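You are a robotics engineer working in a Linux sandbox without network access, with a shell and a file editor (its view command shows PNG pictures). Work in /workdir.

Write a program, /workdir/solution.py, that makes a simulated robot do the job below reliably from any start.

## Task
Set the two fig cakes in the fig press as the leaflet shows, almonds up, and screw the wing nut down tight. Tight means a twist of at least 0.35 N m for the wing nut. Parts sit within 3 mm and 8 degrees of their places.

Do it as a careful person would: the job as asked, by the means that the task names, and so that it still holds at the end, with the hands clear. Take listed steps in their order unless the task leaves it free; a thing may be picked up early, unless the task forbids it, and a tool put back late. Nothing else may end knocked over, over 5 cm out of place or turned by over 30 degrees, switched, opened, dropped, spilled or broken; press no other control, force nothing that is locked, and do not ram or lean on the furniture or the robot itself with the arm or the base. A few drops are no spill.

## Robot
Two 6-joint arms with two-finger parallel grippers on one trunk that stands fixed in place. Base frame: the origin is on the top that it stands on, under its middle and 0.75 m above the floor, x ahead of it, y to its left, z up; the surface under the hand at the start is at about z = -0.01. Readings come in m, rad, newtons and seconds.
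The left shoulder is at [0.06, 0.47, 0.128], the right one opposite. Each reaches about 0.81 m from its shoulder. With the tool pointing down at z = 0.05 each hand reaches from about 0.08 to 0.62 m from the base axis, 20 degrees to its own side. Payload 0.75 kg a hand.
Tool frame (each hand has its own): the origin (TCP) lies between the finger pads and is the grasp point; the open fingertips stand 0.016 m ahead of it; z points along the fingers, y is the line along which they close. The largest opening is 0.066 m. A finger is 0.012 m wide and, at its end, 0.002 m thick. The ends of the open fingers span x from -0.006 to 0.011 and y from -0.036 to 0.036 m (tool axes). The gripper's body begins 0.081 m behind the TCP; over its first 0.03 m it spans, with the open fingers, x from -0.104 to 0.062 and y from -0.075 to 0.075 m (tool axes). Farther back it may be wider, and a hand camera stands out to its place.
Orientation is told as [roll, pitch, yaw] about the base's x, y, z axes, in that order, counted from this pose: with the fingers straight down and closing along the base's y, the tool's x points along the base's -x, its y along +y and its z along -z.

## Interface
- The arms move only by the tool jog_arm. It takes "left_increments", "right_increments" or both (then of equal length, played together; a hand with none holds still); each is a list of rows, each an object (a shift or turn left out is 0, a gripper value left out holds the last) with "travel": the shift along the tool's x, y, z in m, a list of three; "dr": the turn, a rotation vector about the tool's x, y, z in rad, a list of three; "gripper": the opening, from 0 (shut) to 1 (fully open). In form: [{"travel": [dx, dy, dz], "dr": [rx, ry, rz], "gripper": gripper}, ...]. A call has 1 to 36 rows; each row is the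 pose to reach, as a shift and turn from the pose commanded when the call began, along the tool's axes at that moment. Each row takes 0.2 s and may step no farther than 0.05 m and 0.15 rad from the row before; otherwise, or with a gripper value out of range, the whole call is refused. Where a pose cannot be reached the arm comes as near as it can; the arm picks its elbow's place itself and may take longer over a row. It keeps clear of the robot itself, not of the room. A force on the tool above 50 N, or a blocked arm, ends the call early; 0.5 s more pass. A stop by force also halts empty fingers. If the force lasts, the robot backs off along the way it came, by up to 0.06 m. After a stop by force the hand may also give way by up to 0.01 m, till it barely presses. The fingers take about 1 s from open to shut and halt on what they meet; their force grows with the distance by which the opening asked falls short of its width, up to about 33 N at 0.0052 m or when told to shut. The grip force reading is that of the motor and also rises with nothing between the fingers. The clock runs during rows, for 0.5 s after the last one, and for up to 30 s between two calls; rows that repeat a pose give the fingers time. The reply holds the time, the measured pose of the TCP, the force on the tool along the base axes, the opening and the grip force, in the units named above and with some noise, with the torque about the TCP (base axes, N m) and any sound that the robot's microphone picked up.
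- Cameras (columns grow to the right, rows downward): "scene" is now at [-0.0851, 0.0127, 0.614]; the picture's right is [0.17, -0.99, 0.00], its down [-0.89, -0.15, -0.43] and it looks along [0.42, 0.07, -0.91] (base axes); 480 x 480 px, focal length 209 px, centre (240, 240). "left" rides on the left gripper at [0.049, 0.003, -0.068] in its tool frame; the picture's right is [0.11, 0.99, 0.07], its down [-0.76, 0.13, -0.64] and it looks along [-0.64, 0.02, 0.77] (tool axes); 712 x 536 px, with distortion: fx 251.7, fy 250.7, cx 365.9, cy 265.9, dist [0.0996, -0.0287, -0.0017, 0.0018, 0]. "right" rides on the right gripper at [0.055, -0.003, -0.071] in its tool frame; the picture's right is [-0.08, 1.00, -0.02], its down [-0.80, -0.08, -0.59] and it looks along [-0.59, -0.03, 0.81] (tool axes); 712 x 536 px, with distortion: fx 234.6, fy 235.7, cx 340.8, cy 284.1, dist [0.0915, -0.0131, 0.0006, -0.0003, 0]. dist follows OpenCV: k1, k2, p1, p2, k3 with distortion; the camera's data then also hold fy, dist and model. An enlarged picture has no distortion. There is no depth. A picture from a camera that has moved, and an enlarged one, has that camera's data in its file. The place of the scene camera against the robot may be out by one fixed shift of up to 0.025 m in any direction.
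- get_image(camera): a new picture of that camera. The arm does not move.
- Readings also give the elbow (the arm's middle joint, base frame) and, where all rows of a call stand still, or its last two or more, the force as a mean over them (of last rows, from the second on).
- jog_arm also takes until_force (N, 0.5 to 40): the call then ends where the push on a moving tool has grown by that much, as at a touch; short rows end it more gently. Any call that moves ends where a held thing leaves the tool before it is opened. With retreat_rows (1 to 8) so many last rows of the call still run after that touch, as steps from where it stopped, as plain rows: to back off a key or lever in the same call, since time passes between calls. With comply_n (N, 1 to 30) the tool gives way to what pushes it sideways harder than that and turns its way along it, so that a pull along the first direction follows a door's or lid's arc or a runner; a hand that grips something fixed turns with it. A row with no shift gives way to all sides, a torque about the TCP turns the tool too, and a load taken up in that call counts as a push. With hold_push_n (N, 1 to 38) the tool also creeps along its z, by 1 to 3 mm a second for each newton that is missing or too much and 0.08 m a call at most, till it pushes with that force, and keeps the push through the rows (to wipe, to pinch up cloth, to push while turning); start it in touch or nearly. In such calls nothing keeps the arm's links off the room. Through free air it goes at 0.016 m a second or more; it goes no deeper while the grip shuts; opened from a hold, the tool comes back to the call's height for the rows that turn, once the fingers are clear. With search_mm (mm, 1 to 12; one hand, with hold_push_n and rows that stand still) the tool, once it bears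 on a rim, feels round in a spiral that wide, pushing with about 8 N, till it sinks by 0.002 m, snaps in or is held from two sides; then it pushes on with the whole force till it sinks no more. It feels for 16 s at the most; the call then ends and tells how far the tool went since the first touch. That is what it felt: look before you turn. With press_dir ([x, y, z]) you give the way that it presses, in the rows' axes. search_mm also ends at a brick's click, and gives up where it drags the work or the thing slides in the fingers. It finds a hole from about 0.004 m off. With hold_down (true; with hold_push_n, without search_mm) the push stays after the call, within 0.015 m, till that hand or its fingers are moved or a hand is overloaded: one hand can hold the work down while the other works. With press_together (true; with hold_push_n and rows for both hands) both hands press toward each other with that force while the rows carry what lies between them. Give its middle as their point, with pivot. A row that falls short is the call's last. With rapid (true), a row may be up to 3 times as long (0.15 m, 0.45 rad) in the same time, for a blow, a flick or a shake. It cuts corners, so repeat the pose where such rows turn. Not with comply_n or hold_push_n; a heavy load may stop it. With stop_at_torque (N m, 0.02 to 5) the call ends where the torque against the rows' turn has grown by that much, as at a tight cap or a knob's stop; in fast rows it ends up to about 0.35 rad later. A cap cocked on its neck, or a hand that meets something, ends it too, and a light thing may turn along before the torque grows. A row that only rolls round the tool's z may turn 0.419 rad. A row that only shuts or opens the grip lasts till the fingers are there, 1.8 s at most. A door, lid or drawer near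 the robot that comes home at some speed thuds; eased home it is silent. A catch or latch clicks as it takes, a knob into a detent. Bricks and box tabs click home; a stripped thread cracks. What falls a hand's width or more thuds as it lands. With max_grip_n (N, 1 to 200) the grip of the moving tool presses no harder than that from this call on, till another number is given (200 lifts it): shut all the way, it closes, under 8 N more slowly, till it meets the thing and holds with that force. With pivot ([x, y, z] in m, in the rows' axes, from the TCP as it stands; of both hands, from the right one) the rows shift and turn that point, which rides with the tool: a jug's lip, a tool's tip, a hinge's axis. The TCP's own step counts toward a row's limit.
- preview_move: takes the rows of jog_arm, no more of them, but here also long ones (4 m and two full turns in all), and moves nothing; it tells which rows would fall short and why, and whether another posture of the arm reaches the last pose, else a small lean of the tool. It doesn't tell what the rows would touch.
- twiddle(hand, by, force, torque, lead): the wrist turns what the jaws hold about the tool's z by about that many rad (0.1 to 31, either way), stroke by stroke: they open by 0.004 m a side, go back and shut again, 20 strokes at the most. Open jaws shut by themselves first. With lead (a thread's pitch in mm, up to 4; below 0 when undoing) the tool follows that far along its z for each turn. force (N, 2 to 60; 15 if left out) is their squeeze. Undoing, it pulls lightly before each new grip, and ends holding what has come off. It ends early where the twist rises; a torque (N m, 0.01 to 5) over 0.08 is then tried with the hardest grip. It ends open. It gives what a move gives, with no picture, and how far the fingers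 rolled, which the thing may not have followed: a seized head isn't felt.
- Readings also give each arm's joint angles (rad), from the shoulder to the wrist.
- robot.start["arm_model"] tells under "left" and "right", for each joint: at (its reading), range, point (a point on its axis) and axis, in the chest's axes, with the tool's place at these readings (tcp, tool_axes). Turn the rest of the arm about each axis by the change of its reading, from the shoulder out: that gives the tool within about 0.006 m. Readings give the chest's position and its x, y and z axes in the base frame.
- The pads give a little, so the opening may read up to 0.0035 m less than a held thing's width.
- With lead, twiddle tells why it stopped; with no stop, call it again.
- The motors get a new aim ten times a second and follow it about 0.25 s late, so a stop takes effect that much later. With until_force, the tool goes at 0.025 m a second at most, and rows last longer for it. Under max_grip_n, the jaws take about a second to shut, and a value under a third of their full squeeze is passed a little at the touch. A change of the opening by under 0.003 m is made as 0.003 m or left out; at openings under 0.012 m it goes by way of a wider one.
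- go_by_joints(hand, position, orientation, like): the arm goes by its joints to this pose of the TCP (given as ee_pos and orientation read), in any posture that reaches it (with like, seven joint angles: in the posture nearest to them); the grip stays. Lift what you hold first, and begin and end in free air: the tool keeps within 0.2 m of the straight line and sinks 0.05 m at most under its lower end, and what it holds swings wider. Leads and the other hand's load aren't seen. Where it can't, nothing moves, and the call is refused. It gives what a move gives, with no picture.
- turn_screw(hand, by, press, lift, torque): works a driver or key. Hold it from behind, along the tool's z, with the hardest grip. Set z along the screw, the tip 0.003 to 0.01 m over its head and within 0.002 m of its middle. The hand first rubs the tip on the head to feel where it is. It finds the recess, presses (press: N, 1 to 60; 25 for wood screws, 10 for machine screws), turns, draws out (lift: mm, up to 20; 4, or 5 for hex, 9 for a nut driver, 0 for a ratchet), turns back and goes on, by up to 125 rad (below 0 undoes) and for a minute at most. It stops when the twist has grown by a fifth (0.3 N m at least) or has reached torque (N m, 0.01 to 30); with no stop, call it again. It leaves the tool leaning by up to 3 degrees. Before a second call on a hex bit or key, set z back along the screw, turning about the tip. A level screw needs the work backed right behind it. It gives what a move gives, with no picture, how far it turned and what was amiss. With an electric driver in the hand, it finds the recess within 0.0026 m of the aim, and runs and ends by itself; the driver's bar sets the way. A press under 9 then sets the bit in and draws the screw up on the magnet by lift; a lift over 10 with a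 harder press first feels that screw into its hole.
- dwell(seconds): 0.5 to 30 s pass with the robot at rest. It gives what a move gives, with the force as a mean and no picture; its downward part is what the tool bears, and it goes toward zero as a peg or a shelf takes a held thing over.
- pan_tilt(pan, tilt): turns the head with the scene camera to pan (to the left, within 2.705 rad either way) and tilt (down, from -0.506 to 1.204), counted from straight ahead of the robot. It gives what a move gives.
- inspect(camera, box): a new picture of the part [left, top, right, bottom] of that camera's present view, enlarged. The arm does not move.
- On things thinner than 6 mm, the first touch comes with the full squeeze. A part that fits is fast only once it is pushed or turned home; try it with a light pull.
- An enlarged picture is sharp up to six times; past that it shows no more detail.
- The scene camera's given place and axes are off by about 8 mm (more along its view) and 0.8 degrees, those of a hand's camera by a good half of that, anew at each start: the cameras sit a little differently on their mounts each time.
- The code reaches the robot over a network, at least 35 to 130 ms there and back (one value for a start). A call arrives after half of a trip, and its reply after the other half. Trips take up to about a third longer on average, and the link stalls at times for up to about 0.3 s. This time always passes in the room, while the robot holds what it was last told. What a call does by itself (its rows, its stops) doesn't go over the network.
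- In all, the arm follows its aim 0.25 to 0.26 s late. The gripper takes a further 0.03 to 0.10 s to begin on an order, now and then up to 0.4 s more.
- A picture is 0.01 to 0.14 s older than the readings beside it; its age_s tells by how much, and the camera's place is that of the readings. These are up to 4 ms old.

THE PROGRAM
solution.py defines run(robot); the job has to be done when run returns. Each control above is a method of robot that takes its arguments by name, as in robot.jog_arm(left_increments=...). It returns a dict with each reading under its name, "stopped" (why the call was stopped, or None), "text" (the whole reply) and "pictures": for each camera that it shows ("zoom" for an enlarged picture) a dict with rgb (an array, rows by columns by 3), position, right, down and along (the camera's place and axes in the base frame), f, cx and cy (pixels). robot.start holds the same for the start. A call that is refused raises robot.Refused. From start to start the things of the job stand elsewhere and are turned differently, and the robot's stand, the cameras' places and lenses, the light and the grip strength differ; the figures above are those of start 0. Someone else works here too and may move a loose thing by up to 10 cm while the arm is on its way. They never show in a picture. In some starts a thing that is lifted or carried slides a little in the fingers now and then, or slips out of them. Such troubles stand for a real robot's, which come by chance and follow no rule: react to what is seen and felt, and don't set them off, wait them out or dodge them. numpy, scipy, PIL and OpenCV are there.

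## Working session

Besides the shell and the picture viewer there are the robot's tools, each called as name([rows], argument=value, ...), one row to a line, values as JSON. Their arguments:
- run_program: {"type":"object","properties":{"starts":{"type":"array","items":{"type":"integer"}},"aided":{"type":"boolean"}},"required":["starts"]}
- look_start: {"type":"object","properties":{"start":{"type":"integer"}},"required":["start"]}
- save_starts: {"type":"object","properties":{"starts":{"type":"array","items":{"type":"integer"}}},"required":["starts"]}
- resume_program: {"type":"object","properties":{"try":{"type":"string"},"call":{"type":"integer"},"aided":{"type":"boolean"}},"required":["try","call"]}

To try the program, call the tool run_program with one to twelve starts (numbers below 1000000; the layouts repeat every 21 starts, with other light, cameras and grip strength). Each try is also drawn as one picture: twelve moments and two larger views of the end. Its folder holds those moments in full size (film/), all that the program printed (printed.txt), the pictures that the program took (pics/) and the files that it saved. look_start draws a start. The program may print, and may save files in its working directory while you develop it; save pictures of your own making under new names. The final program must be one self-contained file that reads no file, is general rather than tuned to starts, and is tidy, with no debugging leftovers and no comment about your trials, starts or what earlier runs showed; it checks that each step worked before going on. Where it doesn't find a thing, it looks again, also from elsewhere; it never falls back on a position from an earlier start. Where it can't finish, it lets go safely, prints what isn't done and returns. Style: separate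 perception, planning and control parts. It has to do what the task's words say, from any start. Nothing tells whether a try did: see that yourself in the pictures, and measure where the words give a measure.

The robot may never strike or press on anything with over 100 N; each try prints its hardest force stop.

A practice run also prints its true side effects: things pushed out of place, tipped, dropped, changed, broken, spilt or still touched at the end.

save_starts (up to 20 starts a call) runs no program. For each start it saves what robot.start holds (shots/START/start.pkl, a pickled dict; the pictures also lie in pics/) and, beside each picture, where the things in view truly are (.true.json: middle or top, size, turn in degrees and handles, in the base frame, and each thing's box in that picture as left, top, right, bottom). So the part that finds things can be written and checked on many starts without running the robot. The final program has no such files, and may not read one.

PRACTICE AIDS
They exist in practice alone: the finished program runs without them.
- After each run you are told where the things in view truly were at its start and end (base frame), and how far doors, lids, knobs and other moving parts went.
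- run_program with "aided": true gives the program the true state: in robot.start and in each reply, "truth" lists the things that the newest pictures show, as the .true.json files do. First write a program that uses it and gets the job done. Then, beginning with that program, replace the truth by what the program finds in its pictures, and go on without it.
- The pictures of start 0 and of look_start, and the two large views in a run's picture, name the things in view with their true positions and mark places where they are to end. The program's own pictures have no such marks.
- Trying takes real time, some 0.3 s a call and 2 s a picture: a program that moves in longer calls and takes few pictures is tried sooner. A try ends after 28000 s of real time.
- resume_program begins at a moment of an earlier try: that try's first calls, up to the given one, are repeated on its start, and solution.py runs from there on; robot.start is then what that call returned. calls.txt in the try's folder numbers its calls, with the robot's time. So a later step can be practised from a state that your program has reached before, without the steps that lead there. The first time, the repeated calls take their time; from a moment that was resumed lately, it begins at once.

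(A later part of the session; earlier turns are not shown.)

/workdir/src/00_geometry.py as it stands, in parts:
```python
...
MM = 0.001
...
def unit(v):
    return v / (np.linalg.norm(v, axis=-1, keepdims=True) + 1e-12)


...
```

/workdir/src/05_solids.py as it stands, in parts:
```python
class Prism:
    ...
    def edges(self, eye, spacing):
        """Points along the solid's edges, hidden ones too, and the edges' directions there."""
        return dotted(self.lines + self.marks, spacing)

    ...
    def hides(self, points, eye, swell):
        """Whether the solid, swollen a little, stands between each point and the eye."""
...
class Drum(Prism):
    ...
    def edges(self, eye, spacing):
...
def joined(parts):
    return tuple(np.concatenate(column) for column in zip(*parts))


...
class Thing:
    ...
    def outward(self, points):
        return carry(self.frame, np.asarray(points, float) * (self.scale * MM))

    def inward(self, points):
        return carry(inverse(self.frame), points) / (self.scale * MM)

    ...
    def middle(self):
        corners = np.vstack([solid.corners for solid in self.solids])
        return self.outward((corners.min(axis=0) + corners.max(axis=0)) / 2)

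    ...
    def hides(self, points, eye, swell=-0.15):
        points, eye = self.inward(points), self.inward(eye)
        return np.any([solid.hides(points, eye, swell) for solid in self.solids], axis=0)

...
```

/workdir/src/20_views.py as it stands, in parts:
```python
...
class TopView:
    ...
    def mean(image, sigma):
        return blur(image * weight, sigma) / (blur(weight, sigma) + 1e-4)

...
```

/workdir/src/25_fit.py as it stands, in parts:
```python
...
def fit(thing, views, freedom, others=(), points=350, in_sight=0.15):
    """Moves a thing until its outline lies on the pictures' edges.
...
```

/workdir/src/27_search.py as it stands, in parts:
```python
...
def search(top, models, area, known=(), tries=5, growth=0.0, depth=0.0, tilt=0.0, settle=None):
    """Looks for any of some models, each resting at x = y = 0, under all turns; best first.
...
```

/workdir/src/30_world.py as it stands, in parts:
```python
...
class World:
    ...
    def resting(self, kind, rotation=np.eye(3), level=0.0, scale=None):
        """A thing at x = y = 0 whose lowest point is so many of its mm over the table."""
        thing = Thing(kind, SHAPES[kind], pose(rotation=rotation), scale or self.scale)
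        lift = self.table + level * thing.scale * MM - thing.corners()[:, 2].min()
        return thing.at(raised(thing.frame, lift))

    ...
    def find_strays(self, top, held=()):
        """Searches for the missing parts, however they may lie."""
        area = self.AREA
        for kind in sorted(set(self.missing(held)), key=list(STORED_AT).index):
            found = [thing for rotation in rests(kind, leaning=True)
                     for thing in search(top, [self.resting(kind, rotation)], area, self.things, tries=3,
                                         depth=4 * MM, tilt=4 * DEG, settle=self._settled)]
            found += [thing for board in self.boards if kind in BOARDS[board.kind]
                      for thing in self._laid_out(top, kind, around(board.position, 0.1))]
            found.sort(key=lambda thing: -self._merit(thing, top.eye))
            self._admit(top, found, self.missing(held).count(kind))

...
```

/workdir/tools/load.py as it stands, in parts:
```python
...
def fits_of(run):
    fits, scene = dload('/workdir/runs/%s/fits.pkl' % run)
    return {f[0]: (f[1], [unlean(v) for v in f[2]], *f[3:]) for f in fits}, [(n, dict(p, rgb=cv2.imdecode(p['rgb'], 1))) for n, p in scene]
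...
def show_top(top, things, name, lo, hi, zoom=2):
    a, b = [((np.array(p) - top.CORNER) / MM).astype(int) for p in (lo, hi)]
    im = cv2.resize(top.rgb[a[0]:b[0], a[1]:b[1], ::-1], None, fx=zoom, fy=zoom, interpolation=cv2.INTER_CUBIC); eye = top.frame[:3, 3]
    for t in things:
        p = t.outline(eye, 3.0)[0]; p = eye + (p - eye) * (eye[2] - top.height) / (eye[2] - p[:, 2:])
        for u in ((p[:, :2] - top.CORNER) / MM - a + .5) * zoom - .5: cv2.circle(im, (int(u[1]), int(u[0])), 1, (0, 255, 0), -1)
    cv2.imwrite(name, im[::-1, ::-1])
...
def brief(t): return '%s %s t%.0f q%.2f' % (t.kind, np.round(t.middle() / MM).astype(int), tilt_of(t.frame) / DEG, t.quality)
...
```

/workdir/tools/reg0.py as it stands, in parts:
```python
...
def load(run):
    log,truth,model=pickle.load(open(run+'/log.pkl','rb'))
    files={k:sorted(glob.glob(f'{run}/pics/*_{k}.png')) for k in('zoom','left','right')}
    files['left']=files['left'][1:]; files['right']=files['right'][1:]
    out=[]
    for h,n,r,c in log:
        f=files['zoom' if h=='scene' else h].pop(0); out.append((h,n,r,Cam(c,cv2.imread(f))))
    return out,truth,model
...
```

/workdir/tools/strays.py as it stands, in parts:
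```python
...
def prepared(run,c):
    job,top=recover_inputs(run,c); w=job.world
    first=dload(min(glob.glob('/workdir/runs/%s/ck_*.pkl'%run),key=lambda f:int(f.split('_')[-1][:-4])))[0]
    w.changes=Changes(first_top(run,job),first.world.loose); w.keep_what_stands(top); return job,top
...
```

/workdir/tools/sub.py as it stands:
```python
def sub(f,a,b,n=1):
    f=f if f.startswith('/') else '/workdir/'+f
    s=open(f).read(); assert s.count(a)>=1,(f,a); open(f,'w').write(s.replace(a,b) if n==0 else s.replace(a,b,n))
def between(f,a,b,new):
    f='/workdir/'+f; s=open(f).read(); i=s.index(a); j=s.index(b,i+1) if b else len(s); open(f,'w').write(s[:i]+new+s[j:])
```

```bash
cd /workdir && cat src/50_control.py && sed -n 1,110p src/20_views.py && nproc && ls runs | tail -22
```

```text
# ======================================================================================
# Control: one arm
# ======================================================================================

class Arm:
    """Moves one arm to true poses, making up for its errors, its sag and its friction.

    Each joint is aimed past its wanted angle by its sag and, in the way that it moves, its
    friction. What error the readings still show is trimmed out: in height by the whole arm,
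    sideways by the wrist alone, whose joints stick least.
    """

    MOST_ROWS = 36
    STIFFNESS = np.array([43, 265, 227, 10, 37, 10])  # N m per rad

    def __init__(self, robot, hand):
        self.robot, self.hand = robot, hand
        self.told = self.kin = Kinematics(robot.start["arm_model"][hand], robot.start["chest position"])
        self.load, self.held_width, self.mishaps = None, 0.0, 0
        self.parked = False
        self.last_heights = 0.0, 0.0
        self._read(robot.start)
        self._start_afresh()

    def _read(self, reply):
        self.reply = reply
        rotation = Rotation.from_euler("xyz", self.reading("orientation")).as_matrix() @ TOOL_DOWN
        self.angles = self.told.solve(pose(self.reading("ee_pos"), rotation))

    def _start_afresh(self):
        """Takes it that the robot holds the arm where it stands, as it does after a stop."""
        self.wanted = self.angles
        self.way, self.wrist_trim, self.height_trim, self.push = np.zeros(6), np.zeros(6), 0.0, 0.0
        self.aim = self._aim_for(self.angles)

    def reading(self, name):
        return np.array(self.reply[f"{self.hand}_{name}"])

    @property
    def tool(self):
        return self.kin.tool(self.angles)

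    @property
    def goal(self):
        """The true pose that the tool was last sent to."""
        return self.kin.tool(self.wanted)

    @property
    def width(self):
        return float(self.reading("grip_width"))

    def hold(self, load):
        """Takes note of a thing in the fingers, given in the tool's frame."""
        self.load, self.held_width, self.mishaps = load, self.width, 0

    def grasp(self):
        return Grasp(inverse(self.load.frame), self.width)

    def _check_load(self):
        if self.load and self.width < 0.5 * self.held_width:
            lost, self.load = self.load, None
            raise Trouble(f"the {lost.kind} slipped out of the {self.hand} hand")

    def riders(self):
        """The hand and its load, in the tool's frame."""
        return [Thing("hand", hand_shape(self.width), pose())] + [self.load] * (self.load is not None)

    def points(self):
        """Points all over the hand and its load, in the tool's frame."""
        return np.vstack([hand_points(self.width)] + [
            load.outward(skin(load.solids, 12) / MM) for load in self.riders()[1:]])

    def _aim_for(self, wanted):
        self.way = np.clip(self.way + (wanted - self.wanted) / 0.002, -1, 1)
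        self.wanted = wanted
        tool = self.told.tool(wanted)
        lever = np.linalg.norm((tool[:3, 3] - 0.15 * tool[:3, 2] - self.told.shoulder)[:2])
        sag = np.array([0, -38 * lever, -10, 0, 0, 0]) * 1e-3
        friction = np.array([2, 26 * lever, 5, 0.5, 1.5, 1.5]) * 1e-3
        trimmed = self.told.solve(raised(tool, self.height_trim))
        trimmed = wanted if np.isnan(trimmed).any() else trimmed
        sinks = (tool[2, 3] - self.told.tool(wanted + 1e-4 * np.eye(6))[:, 2, 3]) / 1e-4
        return trimmed + sag + self.way * friction + self.wrist_trim + self.push * sinks / self.STIFFNESS

    def _call(self, control, **arguments):
        try:
            self._read(getattr(self.robot, control)(**arguments))
        except self.robot.Refused as refusal:
            raise Trouble(f"the {self.hand} arm refused: {refusal}") from refusal

    def _jog(self, rows, **options):
        self._call("jog_arm", **{f"{self.hand}_increments": rows}, **options)

    def play(self, path, push=None, **options):
        """Runs through joint angles, one to a row; tells why the call was stopped, if it was.

        From the first rows on, and until another is given, the tool bears down with the force `push`.
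        """
        begin, self.parked, aims = inverse(self.told.tool(self.aim)), False, []
        for wanted in path:
            self.push += 0 if push is None else np.clip(push - self.push, -7, 7)
            aims.append(self._aim_for(wanted))
        self._jog([{"travel": step[:3, 3].tolist(), "dr": turn_vector(step[:3, :3]).tolist()}
                   for step in begin @ self.told.tool(np.array(aims))], **options)
        self.aim = aims[-1]
        stopped = "a pose was out of reach" if "out of reach" in self.reply["text"] else self.reply["stopped"]
        if stopped:
            self._start_afresh()
        self._check_load()
        return stopped

    def jump(self, target):
        """Goes through free air by the robot's own planner; after that the aim is known exactly."""
        self._start_afresh()
        self.aim = self._aim_for(self.kin.solve(target))
        told = self.told.tool(self.aim)
        orientation = Rotation.from_matrix(told[:3, :3] @ TOOL_DOWN).as_euler("xyz")
        self._call("go_by_joints", hand=self.hand, position=told[:3, 3].tolist(),
                   orientation=orientation.tolist())

    def follow(self, path, pace=0.03):
        """Goes along a list of joint angles, easing in and out; pace is the longest row."""
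        self.last_heights = self.goal[2, 3], self.tool[2, 3]
        path = np.vstack([self.wanted, path])
        tools = self.kin.tool(path)
        steps = inverse(tools[:-1]) @ tools[1:]
        effort = np.maximum(np.linalg.norm(steps[:, :3, 3], axis=1) / pace,
                            np.linalg.norm(turn_vector(steps[:, :3, :3]), axis=1) / 0.11)
        along = np.concatenate([[0], np.cumsum(effort + 1e-9)])
        calls = int(along[-1] // (self.MOST_ROWS - 4)) + 1
        for begin, end in itertools.pairwise(np.linspace(0, along[-1], calls + 1)):
            count = int(np.ceil(end - begin + min(2, end - begin)))
            speed = np.minimum(np.minimum(np.arange(count), np.arange(count)[::-1]) + 1, 3)
            marks = begin + (end - begin) * np.cumsum(speed) / speed.sum()
            stopped = self.play(np.stack([np.interp(marks, along, column) for column in path.T], axis=1))
            if stopped or np.linalg.norm(self.miss()) > 25 * MM:
                self.give_way()
                if np.linalg.norm(self.miss()) > 20 * MM:
                    self._start_afresh()
                raise Trouble(f"the {self.hand} arm was stopped: {stopped or 'it fell short'}")

    def swing(self, target):
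        """Turns all joints evenly until the tool is at a pose."""
        self.follow(np.linspace(self.wanted, self.kin.solve(target), 13)[1:], pace=0.035)

    def slide(self, target, pace=0.012):
        """Goes straight to a pose."""
        step = inverse(self.goal) @ target
        shares = np.linspace(0, 1, 13)[1:, None]
        turns = Rotation.from_rotvec(shares * turn_vector(step[:3, :3])).as_matrix()
        path = self.kin.solve(self.goal @ pose(shares * step[:3, 3], turns))
        if self.kin.spare(path).min() < 0:
            raise Trouble(f"the {self.hand} arm does not reach")
        self.follow(path, pace)

    def miss(self):
        return self.goal[:3, 3] - self.tool[:3, 3]

    def held_up(self):
        """Whether something keeps the tool from sinking; friction alone shows as a smaller force."""
        lag = -self.miss()[2]
        return lag > 7 * MM or (lag > 2 * MM and self.reading("force")[2] > 8)

    def trim(self, sideways=0.7, upward=0.7):
        """Takes a share of the present miss into the aim of the moves to come.

        A tool that has run ahead in height, and only waits for its goal, needs no trim.
        """
        sent, gone = self.goal[2, 3] - self.last_heights[0], self.tool[2, 3] - self.last_heights[1]
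        if abs(gone) < 0.5 * MM and self.miss()[2] * sent < 0:
            upward = 0.0
        swings = (self.kin.tool(self.angles + 1e-4 * np.eye(6)[3:5])[:, :3, 3] - self.tool[:3, 3]) / 1e-4
        change = np.linalg.solve(np.vstack([swings, UP]).T, self.miss() * (sideways, sideways, upward))
        self.wrist_trim[3:5] = np.clip(self.wrist_trim[3:5] + change[:2], -0.03, 0.03)
        self.height_trim = np.clip(self.height_trim + change[2], -15 * MM, 15 * MM)

    def approach(self, target, free, within=0.5 * MM):
        """Comes down to a pose in ever shorter steps, trimming after each.

        Above the height `free` over the pose nothing can be in the way; below, it feels for that.
        """
        gap = max(self.goal[2, 3] - target[2, 3], free + 10 * MM)
        self.slide(raised(target, gap))
        for _ in range(60):
            guarded = gap <= free + 1e-6
            aligned = np.linalg.norm(self.miss()[:2]) < within
            if not guarded:
                gap = max(free, gap - np.clip((gap - free) / 2, 4 * MM, 25 * MM))
            else:
                gap = max(0, gap - (4 * MM if aligned or gap > 7 * MM else 1 * MM))
            self.slide(raised(target, gap))
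            if guarded and self.held_up():
                raise Trouble(f"something is in the way of the {self.hand} hand")
            self.trim()
            if gap == 0:
                return

    def press_down(self, target, gentle=0.0):
        """Sinks toward a pose until it is there or is held up; tells how high over it the tool is."""
        start = self.goal[2, 3] - target[2, 3]
        gap = start
        while gap > 0:
            gap = max(0, gap - (2 * MM if start - gap < gentle else 4 * MM))
            self.slide(raised(target, gap))
            if self.held_up():
                break
            self.trim(sideways=0.4, upward=0.3 * (self.reading("force")[2] < 5))
        return self.tool[2, 3] - target[2, 3]

    def rise(self, height):
        """Goes straight up, in short steps at first."""
        start = self.goal
        for gap in (*[gap for gap in np.array([3, 7, 13, 22, 35, 50]) * MM if gap < height], height):
            self.slide(raised(start, gap))
            self.trim(sideways=0.5, upward=0.3)

    def settle(self, target):
        """Makes a small move, and trims until the tool stands there."""
        for _ in range(4):
            self.slide(target)
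            if np.linalg.norm(self.miss() * (1, 1, 0.5)) < 0.6 * MM:
                break
            self.trim(upward=0.5)

    def twist(self, angle, advance=0.0, **options):
        """Turns the tool about its z, while it advances along it; tells whether it was stopped."""
        shares = np.linspace(0, 1, int(abs(angle) / 0.125) + 2)[1:]
        steps = pose(np.outer(shares, advance * UP), about(2, shares * angle))
        return bool(self.play(self.kin.solve(self.goal @ steps), **options))

    def give_way(self):
        """Stops straining: the place where the arm stands becomes its goal."""
        rows = int(np.abs(self.angles - self.wanted).sum() / 0.05) + 1
        self.play(np.linspace(self.wanted, self.angles, rows + 1)[1:self.MOST_ROWS])

    def push_down(self, force):
        """Bears down with a force from now on, and with none sideways."""
        if self.play([self.wanted] * 4, push=force):
            raise Trouble(f"the {self.hand} arm was stopped")

    def rest(self, seconds=0.5):
        self._call("dwell", seconds=seconds)
        self._check_load()

    def open_to(self, width):
        self._jog([{"gripper": float(np.clip(width / OPENING, 0, 1))}] * 2)
        self.load = None

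    def grip(self, force):
        self._jog([{"gripper": 0.0}] * 4, max_grip_n=force)


# ======================================================================================
# Perception: pictures and self-calibration
# ======================================================================================

class View:
    """A picture with its lens and its camera's pose (x right, y down, z along the view)."""

    def __init__(self, picture, frame=None):
        self.rgb = np.ascontiguousarray(picture["rgb"], dtype=np.uint8)
        self.size = np.array(self.rgb.shape[1::-1])
        self.focal = np.array([picture["f"], picture.get("fy", picture["f"])])
        self.centre = np.array([picture["cx"], picture["cy"]]) - 0.5
        self.dist = np.array(picture.get("dist", np.zeros(5)), float)
        left, _, right = np.linalg.svd(np.stack([picture[k] for k in ("right", "down", "along")], 1))
        self.told = pose(picture["position"], left @ right)
        self.frame = self.told if frame is None else frame
        self.riders = []

    @property
    def eye(self):
        return self.frame[:3, 3]

    def project(self, points):
        """Pixels of points, and whether they lie in the picture."""
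        local = (points - self.eye) @ self.frame[:3, :3]
        flat = local[..., :2] / np.maximum(local[..., 2:], 1e-3)
        seen = local[..., 2] > 0.01
        if self.dist.any():
            x, y = flat[..., 0], flat[..., 1]
            k1, k2, p1, p2 = self.dist[:4]
            rr = np.minimum(x * x + y * y, 2.6)
            seen &= rr < 2.6
            gain = 1 + rr * (k1 + k2 * rr)
            flat = np.stack([x * gain + 2 * p1 * x * y + p2 * (rr + 2 * x * x),
                             y * gain + 2 * p2 * x * y + p1 * (rr + 2 * y * y)], axis=-1)
        pixels = self.centre + self.focal * flat
        return pixels, seen & np.all((pixels > 1) & (pixels < self.size - 2), axis=-1)

    def sample(self, points):
        """Colours at a grid of points, and where they are in the picture."""
        pixels, seen = self.project(points)
        return cv2.remap(self.rgb, pixels.astype(np.float32), None, cv2.INTER_LINEAR), seen


def stretched(camera, squash):
    """A camera's pose as seen from a squashed thing, were all space stretched to undo the squash."""
    return pose(camera[:3, 3] / squash, squash[:, None] * camera[:3, :3])


def meet_level(frame, rays, height):
    """Where rays, given in a camera's frame, meet a level plane."""
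    rays = rays @ frame[:3, :3].T
    return frame[:3, 3] + rays * (height - frame[2, 3]) / rays[..., 2:]


def blur(image, sigma):
    return cv2.GaussianBlur(image, (0, 0), sigma)


def slopes(image, sigma):
    """How the colours change from pixel to pixel, to the right and downward."""
    light = blur(np.log(image.astype(np.float32) + 20), sigma)
    return [cv2.Sobel(light, -1, dx, 1 - dx, scale=1 / 8) for dx in (1, 0)]


@lru_cache(maxsize=4)
def slopes_of(view):
    return slopes(view.rgb, 1.0)


class TopView:
    """Pictures laid out on a level plane, one cell to the mm; rows run along x."""

    CORNER = np.array([-0.2, -0.65])
    SHAPE = (1000, 1400)
    WAYS = 8

    def __init__(self, views, height):
        self.views, self.height, self.frame, self.eye = views, height, views[0].frame, views[0].eye
        self.rgb = np.zeros(self.SHAPE + (3,), np.uint8)
        self.source = np.zeros(self.SHAPE, np.uint8)
        cells = np.stack(np.indices(self.SHAPE, np.int16), axis=-1)
        for number, view in enumerate(views, 1):
            rows, columns = 10 * np.array(np.nonzero(view.project(self.points(cells[::10, ::10]))[1]))
            for row in range(max(rows.min() - 20, 0), min(rows.max() + 20, len(cells)), 100) if len(rows) else ():
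                part = np.s_[row:row + 100, max(columns.min() - 20, 0):columns.max() + 20]
                colours, seen = view.sample(self.points(cells[part]))
                self.rgb[part][seen] = colours[seen]
                self.source[part][seen] = number

    def points(self, cells):
        level = np.full(cells.shape[:-1] + (1,), self.height)
        return np.concatenate([self.CORNER + MM * cells, level], axis=-1)

    def rays(self, cells):
        return carry(inverse(self.frame), self.points(cells))

    @cached_property
    def edges(self):
        """How strong an edge runs through each cell, and its direction."""
        cos = sin = 0
        for channel in cv2.split(self.rgb):
            dy, dx = slopes(channel, 0.8)
            cos, sin = cos + dy * dy - dx * dx, sin - 2 * dx * dy
        step = np.hypot(cos, sin) ** 0.5
        seams = cv2.morphologyEx(self.source, cv2.MORPH_GRADIENT, np.ones((7, 7))) > 0
        return ~seams * step / (step + 0.04), np.arctan2(sin, cos) / 2


def grain(rgb, usable):
2
030_start26
030_start29
030_start40
031_start10
031_start34
031_start43
031_start48
031_start49
031_start50
031_start55
031_start61
031_start9
032_start63
032_start64
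032_start65
032_start67
032_start70
032_start73
032_start75
032_start79
032_start82
wholes.pkl
```

```bash
cd /workdir && cat tools/drops.py && for n in 64 67 70 79 82; do echo "=== $n"; grep -E "DROP|TRUTH|TROUBLE|recover ->" runs/032_start$n/out.txt | cut -c1-170 | tail -14; done
```

```text
import sys,glob,re
for f in sorted(sum((glob.glob('/workdir/runs/%s*/out.txt'%a) for a in sys.argv[1:]),[])):
    print('==',f.split('/')[-2]); seen={}
    for l in open(f):
        if not re.search(r'DROP|TRUTH|TROUBLE|recover ->|Error',l) or 'TRUTH []' in l: continue
        c,t=l.strip().split(None,1); t=re.sub(r'scale \S+ table \S+ ','',t); t=re.sub(r' \d+:.*','',t) if 'TROUBLE' in t else t.split(', ')[0] if 'recover' in t else t
        t=re.sub(' +',' ',t); key=re.sub(r'q\d.*','',t); seen[key]=seen.get(key,0)+1
        if seen[key]==1: print('  ',c,t[:130])
    print('   repeated:',{k[:45]:v for k,v in seen.items() if v>2})
=== 64
 702   TROUBLE the follower is not where it was expected 
 736  recover -> scale 0.996 table -9.1 follower [ 581 -501   16] t90 q0.49, spring [310 464  16] t0 q0.60, washer [302 412  10] t0 q0.70, nut [327 331  11] t0 q0.57, bar
 736    TROUBLE there is no way to move the follower 
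 743   TROUBLE the follower is not where it was expected 
 777  recover -> scale 0.996 table -9.1 follower [ 594 -512   17] t90 q0.50, spring [310 464  16] t0 q0.60, washer [302 412  10] t0 q0.70, nut [327 331  11] t0 q0.57, bar
 777    TROUBLE there is no way to move the follower 
 784   TROUBLE the follower is not where it was expected 
 818  recover -> scale 0.996 table -9.1 follower [ 601 -517   17] t90 q0.48, spring [310 464  16] t0 q0.60, washer [302 412  10] t0 q0.70, nut [327 331  11] t0 q0.57, bar
 818    TROUBLE there is no way to move the follower 
 825   TROUBLE the follower is not where it was expected 
 833    TROUBLE there is no clear way for the arm 
 834    TROUBLE there is no clear way for the arm 
 835    TROUBLE there is no clear way for the arm 
 836  TROUBLE there is no clear way for the arm 
=== 67
 739    TROUBLE the follower is not where it was expected 
 739    TROUBLE the follower is not where it was expected 
 751  recover -> scale 0.982 table -4.4 follower [362 231  29] t101 q0.36, spring [381 364  17] t0 q0.55, washer [353 316  16] t0 q0.63, nut [344 264  14] t0 q0.58, follo
 758   TROUBLE the follower is not where it was expected 
 776  recover -> scale 0.982 table -4.4 follower [189 -54  47] t90 q0.41, spring [381 364  17] t0 q0.55, washer [353 316  16] t0 q0.63, nut [344 264  14] t0 q0.58, follow
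 783   TROUBLE the follower is not where it was expected 
 808    TROUBLE the follower is not where it was expected 
 808    TROUBLE the follower is not where it was expected 
 844  recover -> scale 0.982 table -4.4 follower [ 486 -316   18] t110 q0.58, spring [381 364  17] t0 q0.55, washer [353 316  16] t0 q0.63, nut [344 264  14] t0 q0.58, fo
 914    TROUBLE there is no way to move the follower 
 923   TROUBLE the follower is not where it was expected 
 941  recover -> scale 0.982 table -4.4 follower [238  71  45] t90 q0.37, spring [381 364  17] t0 q0.55, washer [353 316  16] t0 q0.63, nut [344 264  14] t0 q0.58, bar [ 
 941    TROUBLE there is no way to move the follower 
 948   TROUBLE the follower is not where it was expected 
=== 70
1218    TROUBLE the nut is not where it was expected 
1218    TROUBLE the nut is not where it was expected 
1254  recover -> scale 1.040 table -3.6 nut [ 134 -355    5] t123 q0.59, base [179  81  80] t0 q0.55
1254    TROUBLE there is no way to move the nut 
1263   TROUBLE the nut is not where it was expected 
1296    TROUBLE the nut is not where it was expected 
1296    TROUBLE the nut is not where it was expected 
1332  recover -> scale 1.040 table -3.6 nut [ 134 -355    5] t123 q0.58, base [179  81  80] t0 q0.55
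1332    TROUBLE there is no way to move the nut 
1341   TROUBLE the nut is not where it was expected 
1374    TROUBLE the nut is not where it was expected 
1374    TROUBLE the nut is not where it was expected 
1448  recover -> scale 1.040 table -3.6 base [179  81  80] t0 q0.55
1448   TROUBLE no nut was found 
=== 79
1468  recover -> scale 1.075 table -7.5 nut [343 307  16] t0 q0.65, base [207  88  87] t0 q0.56
1468   TROUBLE no washer was found 
1496    TROUBLE the washer is not where it was expected 
1496    TROUBLE the washer is not where it was expected 
1570  recover -> scale 1.075 table -7.5 nut [343 307  16] t0 q0.65, base [207  88  87] t0 q0.56
1570   TROUBLE no washer was found 
1598    TROUBLE the washer is not where it was expected 
1598    TROUBLE the washer is not where it was expected 
1672  recover -> scale 1.075 table -7.5 nut [343 307  16] t0 q0.65, base [207  88  87] t0 q0.56
1672   TROUBLE no washer was found 
1700    TROUBLE the washer is not where it was expected 
1700    TROUBLE the washer is not where it was expected 
1774  recover -> scale 1.075 table -7.5 nut [343 307  16] t0 q0.65, base [207  88  87] t0 q0.56
1774   TROUBLE no washer was found 
=== 82
 960   TROUBLE the spring is not where it was expected 
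 994    TROUBLE the spring is not where it was expected 
 994    TROUBLE the spring does not sit in its place 
 994  recover -> scale 1.000 table -9.8 spring [258  61 128] t2 q0.00, washer [ 222 -204    8] t0 q0.72, nut [ 207 -273    7] t0 q0.59, base [261  58  73] t0 q0.53
1018   TROUBLE the fingers did not close on the spring 
1059    TROUBLE the spring is not where it was expected 
1059    TROUBLE the spring does not sit in its place 
1059  recover -> scale 1.000 table -9.8 spring [258  61 134] t2 q0.00, washer [ 222 -204    8] t0 q0.72, nut [ 207 -273    7] t0 q0.59, base [262  58  73] t0 q0.53
1066   TROUBLE the spring is not where it was expected 
1100    TROUBLE the spring does not sit in its place 
1100  recover -> scale 1.000 table -9.8 spring [262  53 116] t2 q0.00, washer [ 222 -204    8] t0 q0.72, nut [ 207 -273    7] t0 q0.59, base [262  58  73] t0 q0.53
1107   TROUBLE the spring is not where it was expected 
1134  recover -> scale 1.000 table -9.8 spring [265 -91  -1] t90 q0.43, washer [ 222 -204    8] t0 q0.72, nut [ 207 -273    7] t0 q0.59, base [262  58  73] t0 q0.53
1141   TROUBLE the spring is not where it was expected 
```

```bash
cd /workdir && export OMP_NUM_THREADS=1 && (python3 tools/strays.py 0 2 > /tmp/s0.txt 2>&1 & python3 tools/strays.py 1 2 > /tmp/s1.txt 2>&1; wait); cat /tmp/s0.txt /tmp/s1.txt | sort | cut -c1-260
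```

```text
63 254 cake ['cake [350 396  15] t0 q0.74 err 3 true t0'] 25s 
63 447 follower ['follower [264 230  39] t107 q0.52 err 141 true t102'] 44s ['follower [264 230  39] t107 q0.52 m6.1', 'follower [ 79 320  14] t106 q0.48 m5.7', 'follower [166 133  14] t103 q0.49 m5.6']
63 928 nut ['nut [199  -6   4] t1 q0.66 err 2 true t0'] 20s 
64 322 cake ['cake [302 171   7] t1 q0.72 err 6 true t0'] 25s 
64 527 follower ['follower [392 135  13] t112 q0.58 err 7 true t111'] 46s 
65 119 mould ['mould [324 248  25] t30 q0.62 err 3 true t30'] 11s 
65 462 cake ['cake [318 249   4] t0 q0.69 err 2 true t0'] 25s 
65 999 washer ['washer [218 -90  -7] t1 q0.74 err 1 true t0'] 3s 
67 117 mould ['mould [324  51  25] t90 q0.60 err 3 true t90'] 10s 
67 550 follower ['follower [226 153  43] t112 q0.56 err 144 true t111'] 45s ['follower [226 153  43] t112 q0.56 m5.7', 'follower [251 145  43] t112 q0.62 m5.7', 'follower [365 128  14] t112 q0.49 m4.5']
70 261 cake ['cake [ 30 100  13] t1 q0.76 err 4 true t0'] 22s 
70 684 spring ['spring [301 178  12] t1 q0.60 err 3 true t0'] 4s 
70 897 nut ['nut [258 214   6] t94 q0.49 err 4 true t96'] 18s 
73 245 cake ['cake [ 74 191  24] t92 q0.65 err 7 true t90'] 19s 
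73 728 washer ['washer [  80 -191    9] t0 q0.79 err 8 true t0'] 3s 
73 853 nut ['nut [252   1   8] t1 q0.67 err 7 true t0'] 18s 
75 686 spring ['spring [204  92  34] t0 q0.60 err 8 true t0'] 3s 
75 825 washer ['washer [ 137 -167    7] t9 q0.72 err 4 true t0'] 3s 
75 950 nut ['nut [130 -97  17] t25 q0.36 err 65 true t68'] 18s ['nut [130 -97  17] t25 q0.36 m2.2', 'nut [135 -99  14] t2 q0.33 m1.7', 'nut [139 -31   9] t71 q0.36 m1.5']
79 262 cake ['cake [309 -21  10] t1 q0.74 err 5 true t0'] 20s 
79 754 washer [] 4s ['washer [374 377  16] t0 q0.24 m0.4', 'washer [408 434  17] t0 q0.22 m0.2', 'washer [419 445   3] t5 q0.24 m0.1']
82 568 bar ['bar [419 -37   1] t95 q0.86 err 4 true t0'] 2s 
82 712 spring [] 4s ['spring [ 199 -265   12] t3 q0.33 m0.9', 'spring [ 198 -264   13] t0 q0.27 m0.5', 'spring [239 155  25] t92 q0.28 m0.4']
```

```bash
cd /workdir && cat src/05_solids.py && python3 - <<'E'
import re,glob,collections,numpy as np
Q=collections.defaultdict(list)
for f in sorted(glob.glob('runs/03[01]*/out.txt')):
    L=open(f).read().split('\n')
    for i,l in enumerate(L):
        if 'fill =====' in l:
            for m in L[i:i+6]:
                k=re.search(r'fit#\d+ (\w+) q=(\S+)',m)
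                if k: Q[k[1]].append(float(k[2])); break
for k,v in Q.items(): print(k,np.round(np.percentile(v,[0,10,50,90]),2))
E
```

```text
class Prism:
    """A convex solid between two polygons with matching corners; marks are lines drawn on it."""

    bore = None

    def __init__(self, first, second, marks=()):
        first, second = np.asarray(first, float), np.asarray(second, float)
        self.marks = list(marks)
        self.corners = np.vstack([first, second])
        self.middle = self.corners.mean(axis=0)
        ahead = np.roll(np.arange(len(first)), -1)
        caps = [np.cross(cap, cap[ahead]).sum(axis=0) for cap in (first, second)]
        normals = unit(np.vstack([np.cross(first[ahead] - first, second - first)] + caps))
        anchors = np.vstack([first, first[0], second[0]])
        normals *= np.sign(np.sum(normals * (anchors - self.middle), axis=1, keepdims=True))
        self.planes = normals, np.sum(normals * anchors, axis=1)
        self.lines = [*zip(first, first[ahead]), *zip(second, second[ahead]), *zip(first, second)]

    def moved(self, x, z):
        return Prism(*np.split(self.corners + (x, 0, z), 2), [np.add(mark, (x, 0, z)) for mark in self.marks])

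    def edges(self, eye, spacing):
        """Points along the solid's edges, hidden ones too, and the edges' directions there."""
        return dotted(self.lines + self.marks, spacing)

    def distance(self, points):
        """About how far points are outside; below 0 inside."""
        outside = (points @ self.planes[0].T - self.planes[1]).max(axis=-1)
        return outside if self.bore is None else np.maximum(outside, -self.bore.distance(points))

    def span(self, points, eye, swell):
        """The shares of the way from each point to the eye where it enters and leaves the solid."""
        gap = self.planes[1] + swell - points @ self.planes[0].T
        rate = (eye - points) @ self.planes[0].T + 1e-12
        share = gap / rate
        return np.where(rate < 0, share, 0).max(axis=1), np.where(rate > 0, share, 1).min(axis=1)

    def hides(self, points, eye, swell):
        """Whether the solid, swollen a little, stands between each point and the eye."""
        enter, leave = self.span(points, eye, swell)
        inside = leave - enter
        if self.bore is not None:
            first, last = self.bore.span(points, eye, -swell)
            inside -= np.maximum(np.minimum(leave, last) - np.maximum(enter, first), 0)
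        return inside > 1e-5


class Drum(Prism):
    """An upright cylinder or cone, with or without a bore; low and high are (radius, height)."""

    def __init__(self, low, high, bore=0.0, x=0.0, foot_shows=True, marks=()):
        self.low, self.high, self.x = low, high, x
        self.bore_radius, self.foot_shows = bore, foot_shows
        super().__init__(self._ring(*low, 24)[0], self._ring(*high, 24)[0], marks)
        self.rings = [high] + [low] * foot_shows
        if bore:
            self.bore = Drum((1.01 * bore, -999), (1.01 * bore, 999), x=x)
            self.rings += [(bore, height) for _, height in self.rings]

    def moved(self, x, z):
        return Drum(np.add(self.low, (0, z)), np.add(self.high, (0, z)), self.bore_radius, self.x + x,
                    self.foot_shows, [np.add(mark, (x, 0, z)) for mark in self.marks])

    def _ring(self, radius, height, count):
        axes = about(2, np.arange(count) * 2 * np.pi / count)
        return radius * axes[..., 0] + (self.x, 0, height), axes[..., 1]

    def edges(self, eye, spacing):
        parts = [self._ring(r, z, max(int(2 * np.pi * r / spacing), 8)) for r, z in self.rings]
        (r0, z0), (r1, z1) = self.low, self.high
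        ratio = (r0 + (r1 - r0) * (eye[2] - z0) / (z1 - z0)) / np.hypot(eye[0] - self.x, eye[1])
        sides = about(2, np.arctan2(eye[1], eye[0] - self.x) + np.arccos(np.clip(ratio, -1, 1)) * SIDES)
        flanks = [(r0 * side + (self.x, 0, z0), r1 * side + (self.x, 0, z1)) for side in sides[..., 0]]
        return joined(parts + [dotted(flanks * int(abs(ratio) < 1) + self.marks, spacing)])


def joined(parts):
    return tuple(np.concatenate(column) for column in zip(*parts))


def dotted(lines, spacing):
    """Evenly spaced points along a list of lines, and the lines' directions there."""
    starts, ends = np.reshape(lines, (-1, 2, 3)).swapaxes(0, 1)
    reached = np.cumsum(np.linalg.norm(ends - starts, axis=1))
    marks = np.arange(spacing / 2, reached.max(initial=0), spacing)
    line = np.searchsorted(reached, marks)
    directions = unit(ends - starts)[line]
    return ends[line] - directions * (reached[line] - marks)[:, None], directions


def loop(points):
    return list(zip(points, np.roll(points, -1, axis=0)))


def extruded(outline, axis, low, high, marks=()):
    """A polygon drawn out along a coordinate axis."""
    return Prism(*[np.insert(np.asarray(outline, float), axis, at, axis=1) for at in (low, high)], marks)


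def box(x, y, z, marks=()):
    return extruded([(x[0], y[0]), (x[1], y[0]), (x[1], y[1]), (x[0], y[1])], 2, *z, marks)


@dataclass(eq=False)
class Thing:
    """A shape, which is a list of solids drawn in mm, at a pose and a scale."""

    kind: str
    solids: list
    frame: np.ndarray
    scale: float = 1.0
    quality: float = 0.0

    @property
    def position(self):
        return self.frame[:3, 3]

    def at(self, frame):
        return replace(self, frame=frame)

    def outward(self, points):
        return carry(self.frame, np.asarray(points, float) * (self.scale * MM))

    def inward(self, points):
        return carry(inverse(self.frame), points) / (self.scale * MM)

    def corners(self):
        return self.outward(np.vstack([solid.corners for solid in self.solids]))

    def middle(self):
        corners = np.vstack([solid.corners for solid in self.solids])
        return self.outward((corners.min(axis=0) + corners.max(axis=0)) / 2)

    def radius(self):
        return np.linalg.norm(self.corners() - self.middle(), axis=1).max()

    def distance(self, points):
        local = self.inward(points)
        return np.min([solid.distance(local) for solid in self.solids], axis=0) * self.scale * MM

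    def hides(self, points, eye, swell=-0.15):
        points, eye = self.inward(points), self.inward(eye)
        return np.any([solid.hides(points, eye, swell) for solid in self.solids], axis=0)

    def outline(self, eye, spacing):
        """The points of its edges that an eye sees, spacing mm apart, and their directions."""
        points, tangents = joined([solid.edges(self.inward(eye), spacing) for solid in self.solids])
        points = self.outward(points)
        seen = ~self.hides(points, eye)
        return points[seen], tangents[seen] @ self.frame[:3, :3].T


mould [0.49 0.53 0.62 0.65]
cake [0.47 0.52 0.59 0.64]
follower [0.36 0.44 0.51 0.59]
bar [0.66 0.7  0.77 0.86]
spring [0.57 0.64 0.68 0.73]
washer [0.54 0.68 0.8  0.86]
nut [0.09 0.1  0.59 0.62]
base [0.62 0.62 0.62 0.62]
```

```bash
cd /workdir && export OMP_NUM_THREADS=1 && cat > /tmp/v.py <<'E'
import sys
__name__='x'
exec(open('/workdir/tools/strays.py').read())
ims=[]
for run,c,lo,hi in (('032_start63',447,(0.03,-0.05),(0.45,0.40)),('032_start67',550,(0.03,-0.05),(0.45,0.40))):
    job,top=prepared(run,c); w=job.world; a0=w._admit; tops=[]
    def a1(top,found,count): tops.extend(found[:3]); a0(top,found,count)
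    w._admit=a1; w.find_strays(top)
    show_top(top,tops,'/tmp/t.png',lo,hi); ims.append(cv2.imread('/tmp/t.png'))
    print([brief(t) for t in w.press])
cv2.imwrite('/tmp/t.png',np.hstack(ims))
E
python3 /tmp/v.py
```

```text
['base [306 120  74] t0 q0.62', 'mould [299 191  41] t0 q0.68', 'mould [313  49  41] t0 q0.73', 'cake [300 190  39] t1 q0.67', 'cake [312  50  39] t1 q0.62']
['base [207  47  78] t0 q0.55', 'mould [226 113  46] t180 q0.76', 'mould [188 -19  47] t0 q0.74', 'cake [228 112  43] t1 q0.63', 'cake [189 -19  44] t1 q0.60']
```

View /tmp/t.png

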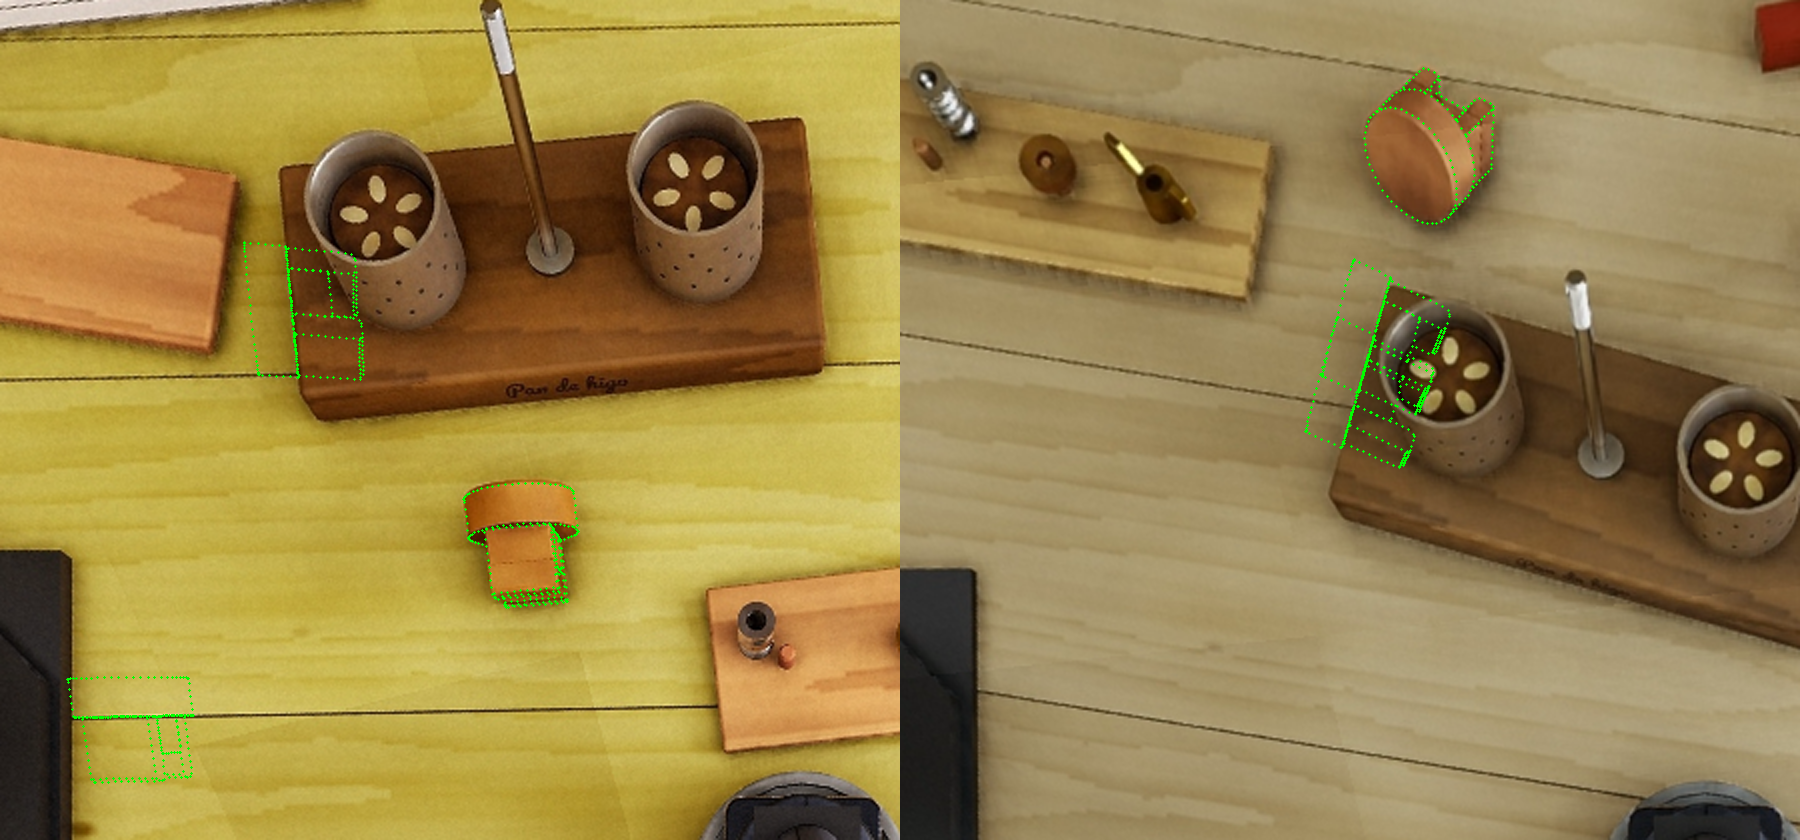

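```bash
cd /workdir && export OMP_NUM_THREADS=1 && cp -r src src_bak_033 && python3 - <<'E'
exec(open('tools/sub.py').read())
sub('src/05_solids.py','''        """The points of its edges that an eye sees, spacing mm apart, and their directions."""
        points, tangents = joined([solid.edges(self.inward(eye), spacing) for solid in self.solids])
        points = self.outward(points)
        seen = ~self.hides(points, eye)
        return points[seen], tangents[seen] @ self.frame[:3, :3].T
''','''        """The points of its edges that an eye sees, about spacing mm apart in its view, and their directions."""
        points, tangents = joined([solid.edges(self.inward(eye), spacing) for solid in self.solids])
        rays, points = points - self.inward(eye), self.outward(points)
        seen = np.flatnonzero(~self.hides(points, eye))
        cells = np.round(unit(rays[seen]) * np.linalg.norm(rays.mean(axis=0)) / (0.7 * spacing))
        seen = seen[np.unique(cells @ (1, 1e4, 1e8), return_index=True)[1]]
        return points[seen], tangents[seen] @ self.frame[:3, :3].T
''')
sub('src/30_world.py','''        area = self.AREA
        for kind in sorted''','''        for kind in sorted''')
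sub('src/30_world.py','''[self.resting(kind, rotation)], area, self.things''','''[self.resting(kind, rotation)], self.AREA, self.things''')
E
cat > tools/refits.py <<'E'
"""refit recorded close-up fits with the current sources"""
exec(open('/workdir/tools/load.py').read())
import collections
D=collections.defaultdict(list)
for run in sys.argv[1:]:
    for n,(thing,views,fr,others,out) in fits_of(run)[0].items():
        if out.quality<0.35: continue
        new=fit(thing,views,fr,others); D[thing.kind,len(views)].append((np.linalg.norm(new.middle()-out.middle())/MM,new.quality-out.quality))
for k,v in sorted(D.items()):
    v=np.array(v); print(k,len(v),'shift 50/90/max %.2f %.2f %.2f'%tuple(np.percentile(v[:,0],[50,90,100])),'dq mean %.3f min %.2f'%(v[:,1].mean(),v[:,1].min()))
E
(python3 tools/refits.py 031_start34 031_start43 > /tmp/r0.txt 2>&1 & python3 tools/strays.py 0 1 447 550 950 712 754 568 897 > /tmp/s1.txt 2>&1; wait); cat /tmp/r0.txt /tmp/s1.txt | cut -c1-250; cat tools/survey.py
```

```text
('bar', 1) 33 shift 50/90/max 0.02 0.08 0.65 dq mean -0.013 min -0.11
('bar', 2) 6 shift 50/90/max 0.04 0.13 0.20 dq mean 0.004 min -0.02
('base', 2) 5 shift 50/90/max 0.08 0.13 0.17 dq mean 0.002 min -0.01
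('cake', 1) 22 shift 50/90/max 0.03 0.09 0.13 dq mean -0.012 min -0.03
('cake', 2) 30 shift 50/90/max 0.05 0.07 0.16 dq mean -0.005 min -0.02
('follower', 1) 24 shift 50/90/max 0.04 0.14 2.31 dq mean -0.000 min -0.16
('follower', 2) 15 shift 50/90/max 0.02 0.08 0.11 dq mean 0.026 min 0.00
('mould', 1) 23 shift 50/90/max 0.01 0.03 0.10 dq mean -0.001 min -0.04
('mould', 2) 18 shift 50/90/max 0.02 0.14 0.42 dq mean 0.006 min -0.02
('nut', 1) 53 shift 50/90/max 0.06 0.17 0.67 dq mean 0.030 min -0.01
('nut', 2) 13 shift 50/90/max 0.06 0.16 0.24 dq mean 0.013 min 0.00
('spring', 1) 10 shift 50/90/max 0.01 0.52 1.13 dq mean 0.001 min -0.03
('spring', 2) 4 shift 50/90/max 0.03 0.14 0.19 dq mean -0.010 min -0.02
('stud', 2) 11 shift 50/90/max 0.04 0.20 0.22 dq mean -0.034 min -0.06
('washer', 1) 10 shift 50/90/max 0.01 0.03 0.03 dq mean -0.001 min -0.01
('washer', 2) 5 shift 50/90/max 0.02 0.07 0.10 dq mean 0.002 min -0.01
63 447 follower ['follower [166 133  15] t103 q0.45 err 1 true t102'] 35s 
67 550 follower ['follower [362 128  18] t112 q0.50 err 3 true t111'] 35s 
70 897 nut ['nut [257 214   6] t94 q0.52 err 4 true t96'] 17s 
75 950 nut ['nut [122 -37   7] t70 q0.36 err 4 true t68'] 17s 
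79 754 washer ['washer [297 115   2] t32 q0.28 err 68 true t0'] 3s ['washer [374 376  16] t0 q0.24 m0.3', 'washer [345 293   4] t5 q0.27 m0.3', 'washer [419 445   3] t4 q0.23 m0.1']
82 568 bar ['bar [419 -37   2] t95 q0.87 err 4 true t0'] 2s 
82 712 spring ['spring [265 -91  -1] t92 q0.51 err 90 true t90'] 4s ['spring [266 -91  -2] t92 q0.51 m1.4', 'spring [ 199 -265   12] t3 q0.35 m1.0', 'spring [ 198 -264   13] t0 q0.28 m0.6']
exec(open('/workdir/tools/load.py').read())
sys.path.insert(0,'/workdir/tools'); from past import truth, wrong
W=pickle.load(open('/workdir/runs/wholes.pkl','rb')); part,of=map(int,sys.argv[1:3])
for run in list(W)[part::of] if len(sys.argv)==3 else sys.argv[3:]:
    p,cam,table,F,s=W[run]; n=int(run.split('start')[1]); scene=fits_of(run)[1]
    k=next((i for i in range(1,len(scene)) if scene[i][0]>scene[i-1][0]+1),len(scene))
    t=time.time(); whole,*tiles=[View(p,cam) for _,p in scene[:k]]; w=World(table); top=TopView(tiles,table)
    w.find_bystanders(whole); w.find_base(top); w.survey(top)
    print(run,wrong(n,[(t.kind,t.middle()/MM,t.quality) for t in w.things]),w.missing(),len(w.things),'%.0fs'%(time.time()-t),flush=True)
```

```bash
cd /workdir && export OMP_NUM_THREADS=1 && cat > /tmp/v.py <<'E'
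import sys
__name__='x'
exec(open('/workdir/tools/strays.py').read())
ims=[]
for run,c,lo,hi in (('032_start82',712,(0.15,-0.30),(0.45,0.0)),('032_start79',754,(0.1,-0.07),(0.40,0.26))):
    job,top=prepared(run,c); w=job.world; a0=w._admit; tops=[]
    def a1(top,found,count): tops.extend(found[:3]); a0(top,found,count)
    w._admit=a1; w.find_strays(top)
    show_top(top,tops,'/tmp/t.png',lo,hi); ims.append(cv2.imread('/tmp/t.png'))
cv2.imwrite('/tmp/t.png',np.hstack(ims))
E
cat > /tmp/w.py <<'E'
exec(open('/workdir/tools/load.py').read())
for run in sys.argv[1:]:
    for n,(thing,views,fr,others,out) in fits_of(run)[0].items():
        if out.quality<0.35 or thing.kind not in ('follower','spring','bar'): continue
        new=fit(thing,views,fr,others); d=np.linalg.norm(new.middle()-out.middle())/MM
        if d>0.5: print(run,n,thing.kind,len(views),'%.1f q %.2f -> %.2f'%(d,out.quality,new.quality),fr[:3,:3].diagonal()/MM)
E
(python3 /tmp/v.py & python3 /tmp/w.py 031_start34 031_start43 031_start48 031_start9; wait); grep -E "TRUTH" runs/032_start79/out.txt
```

```text
031_start34 48 follower 1 1.3 q 0.49 -> 0.38 [1.  0.3 0.6]
031_start43 58 follower 1 2.3 q 0.70 -> 0.54 [4.  0.3 4.8]
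031_start43 75 bar 1 0.5 q 0.89 -> 0.83 [4.  0.3 4.8]
031_start43 77 bar 1 0.6 q 0.85 -> 0.74 [4.  0.3 4.8]
031_start43 89 spring 1 1.1 q 0.83 -> 0.80 [4.  0.3 4.8]
031_start48 90 spring 1 1.7 q 0.73 -> 0.81 [4.  0.3 4.8]
031_start48 133 bar 1 1.3 q 0.55 -> 0.52 [2. 2. 0.]
031_start48 139 bar 1 4.5 q 0.63 -> 0.65 [2. 2. 0.]
031_start9 96 spring 1 1.1 q 0.77 -> 0.84 [4.  0.3 4.8]
031_start9 101 spring 1 1.1 q 0.84 -> 0.79 [1.  0.3 0.6]
 261    TRUTH [([0.312, -0.022, 0.006], -142.0, 0), ([0.124, -0.245, 0.016], 54.0, 0)]
 262    TRUTH [([0.312, -0.022, 0.006], -142.0, 0), ([0.124, -0.245, 0.016], 54.0, 0)]
 753    TRUTH [([0.262, 0.062, 0.024], -2.0, 0)]
 754    TRUTH [([0.262, 0.062, 0.024], -2.0, 0)]Traceback (most recent call last):
  File "/tmp/v.py", line 10, in <module>
    cv2.imwrite('/tmp/t.png',np.hstack(ims))
                             ~~~~~~~~~^^^^^
    return _nx.concatenate(arrs, 1, dtype=dtype, casting=casting)
           ~~~~~~~~~~~~~~~^^^^^^^^^^^^^^^^^^^^^^^^^^^^^^^^^^^^^^^
ValueError: all the input array dimensions except for the concatenation axis must match exactly, but along dimension 0, the array at index 0 has size 602 and the array at index 1 has size 600
```

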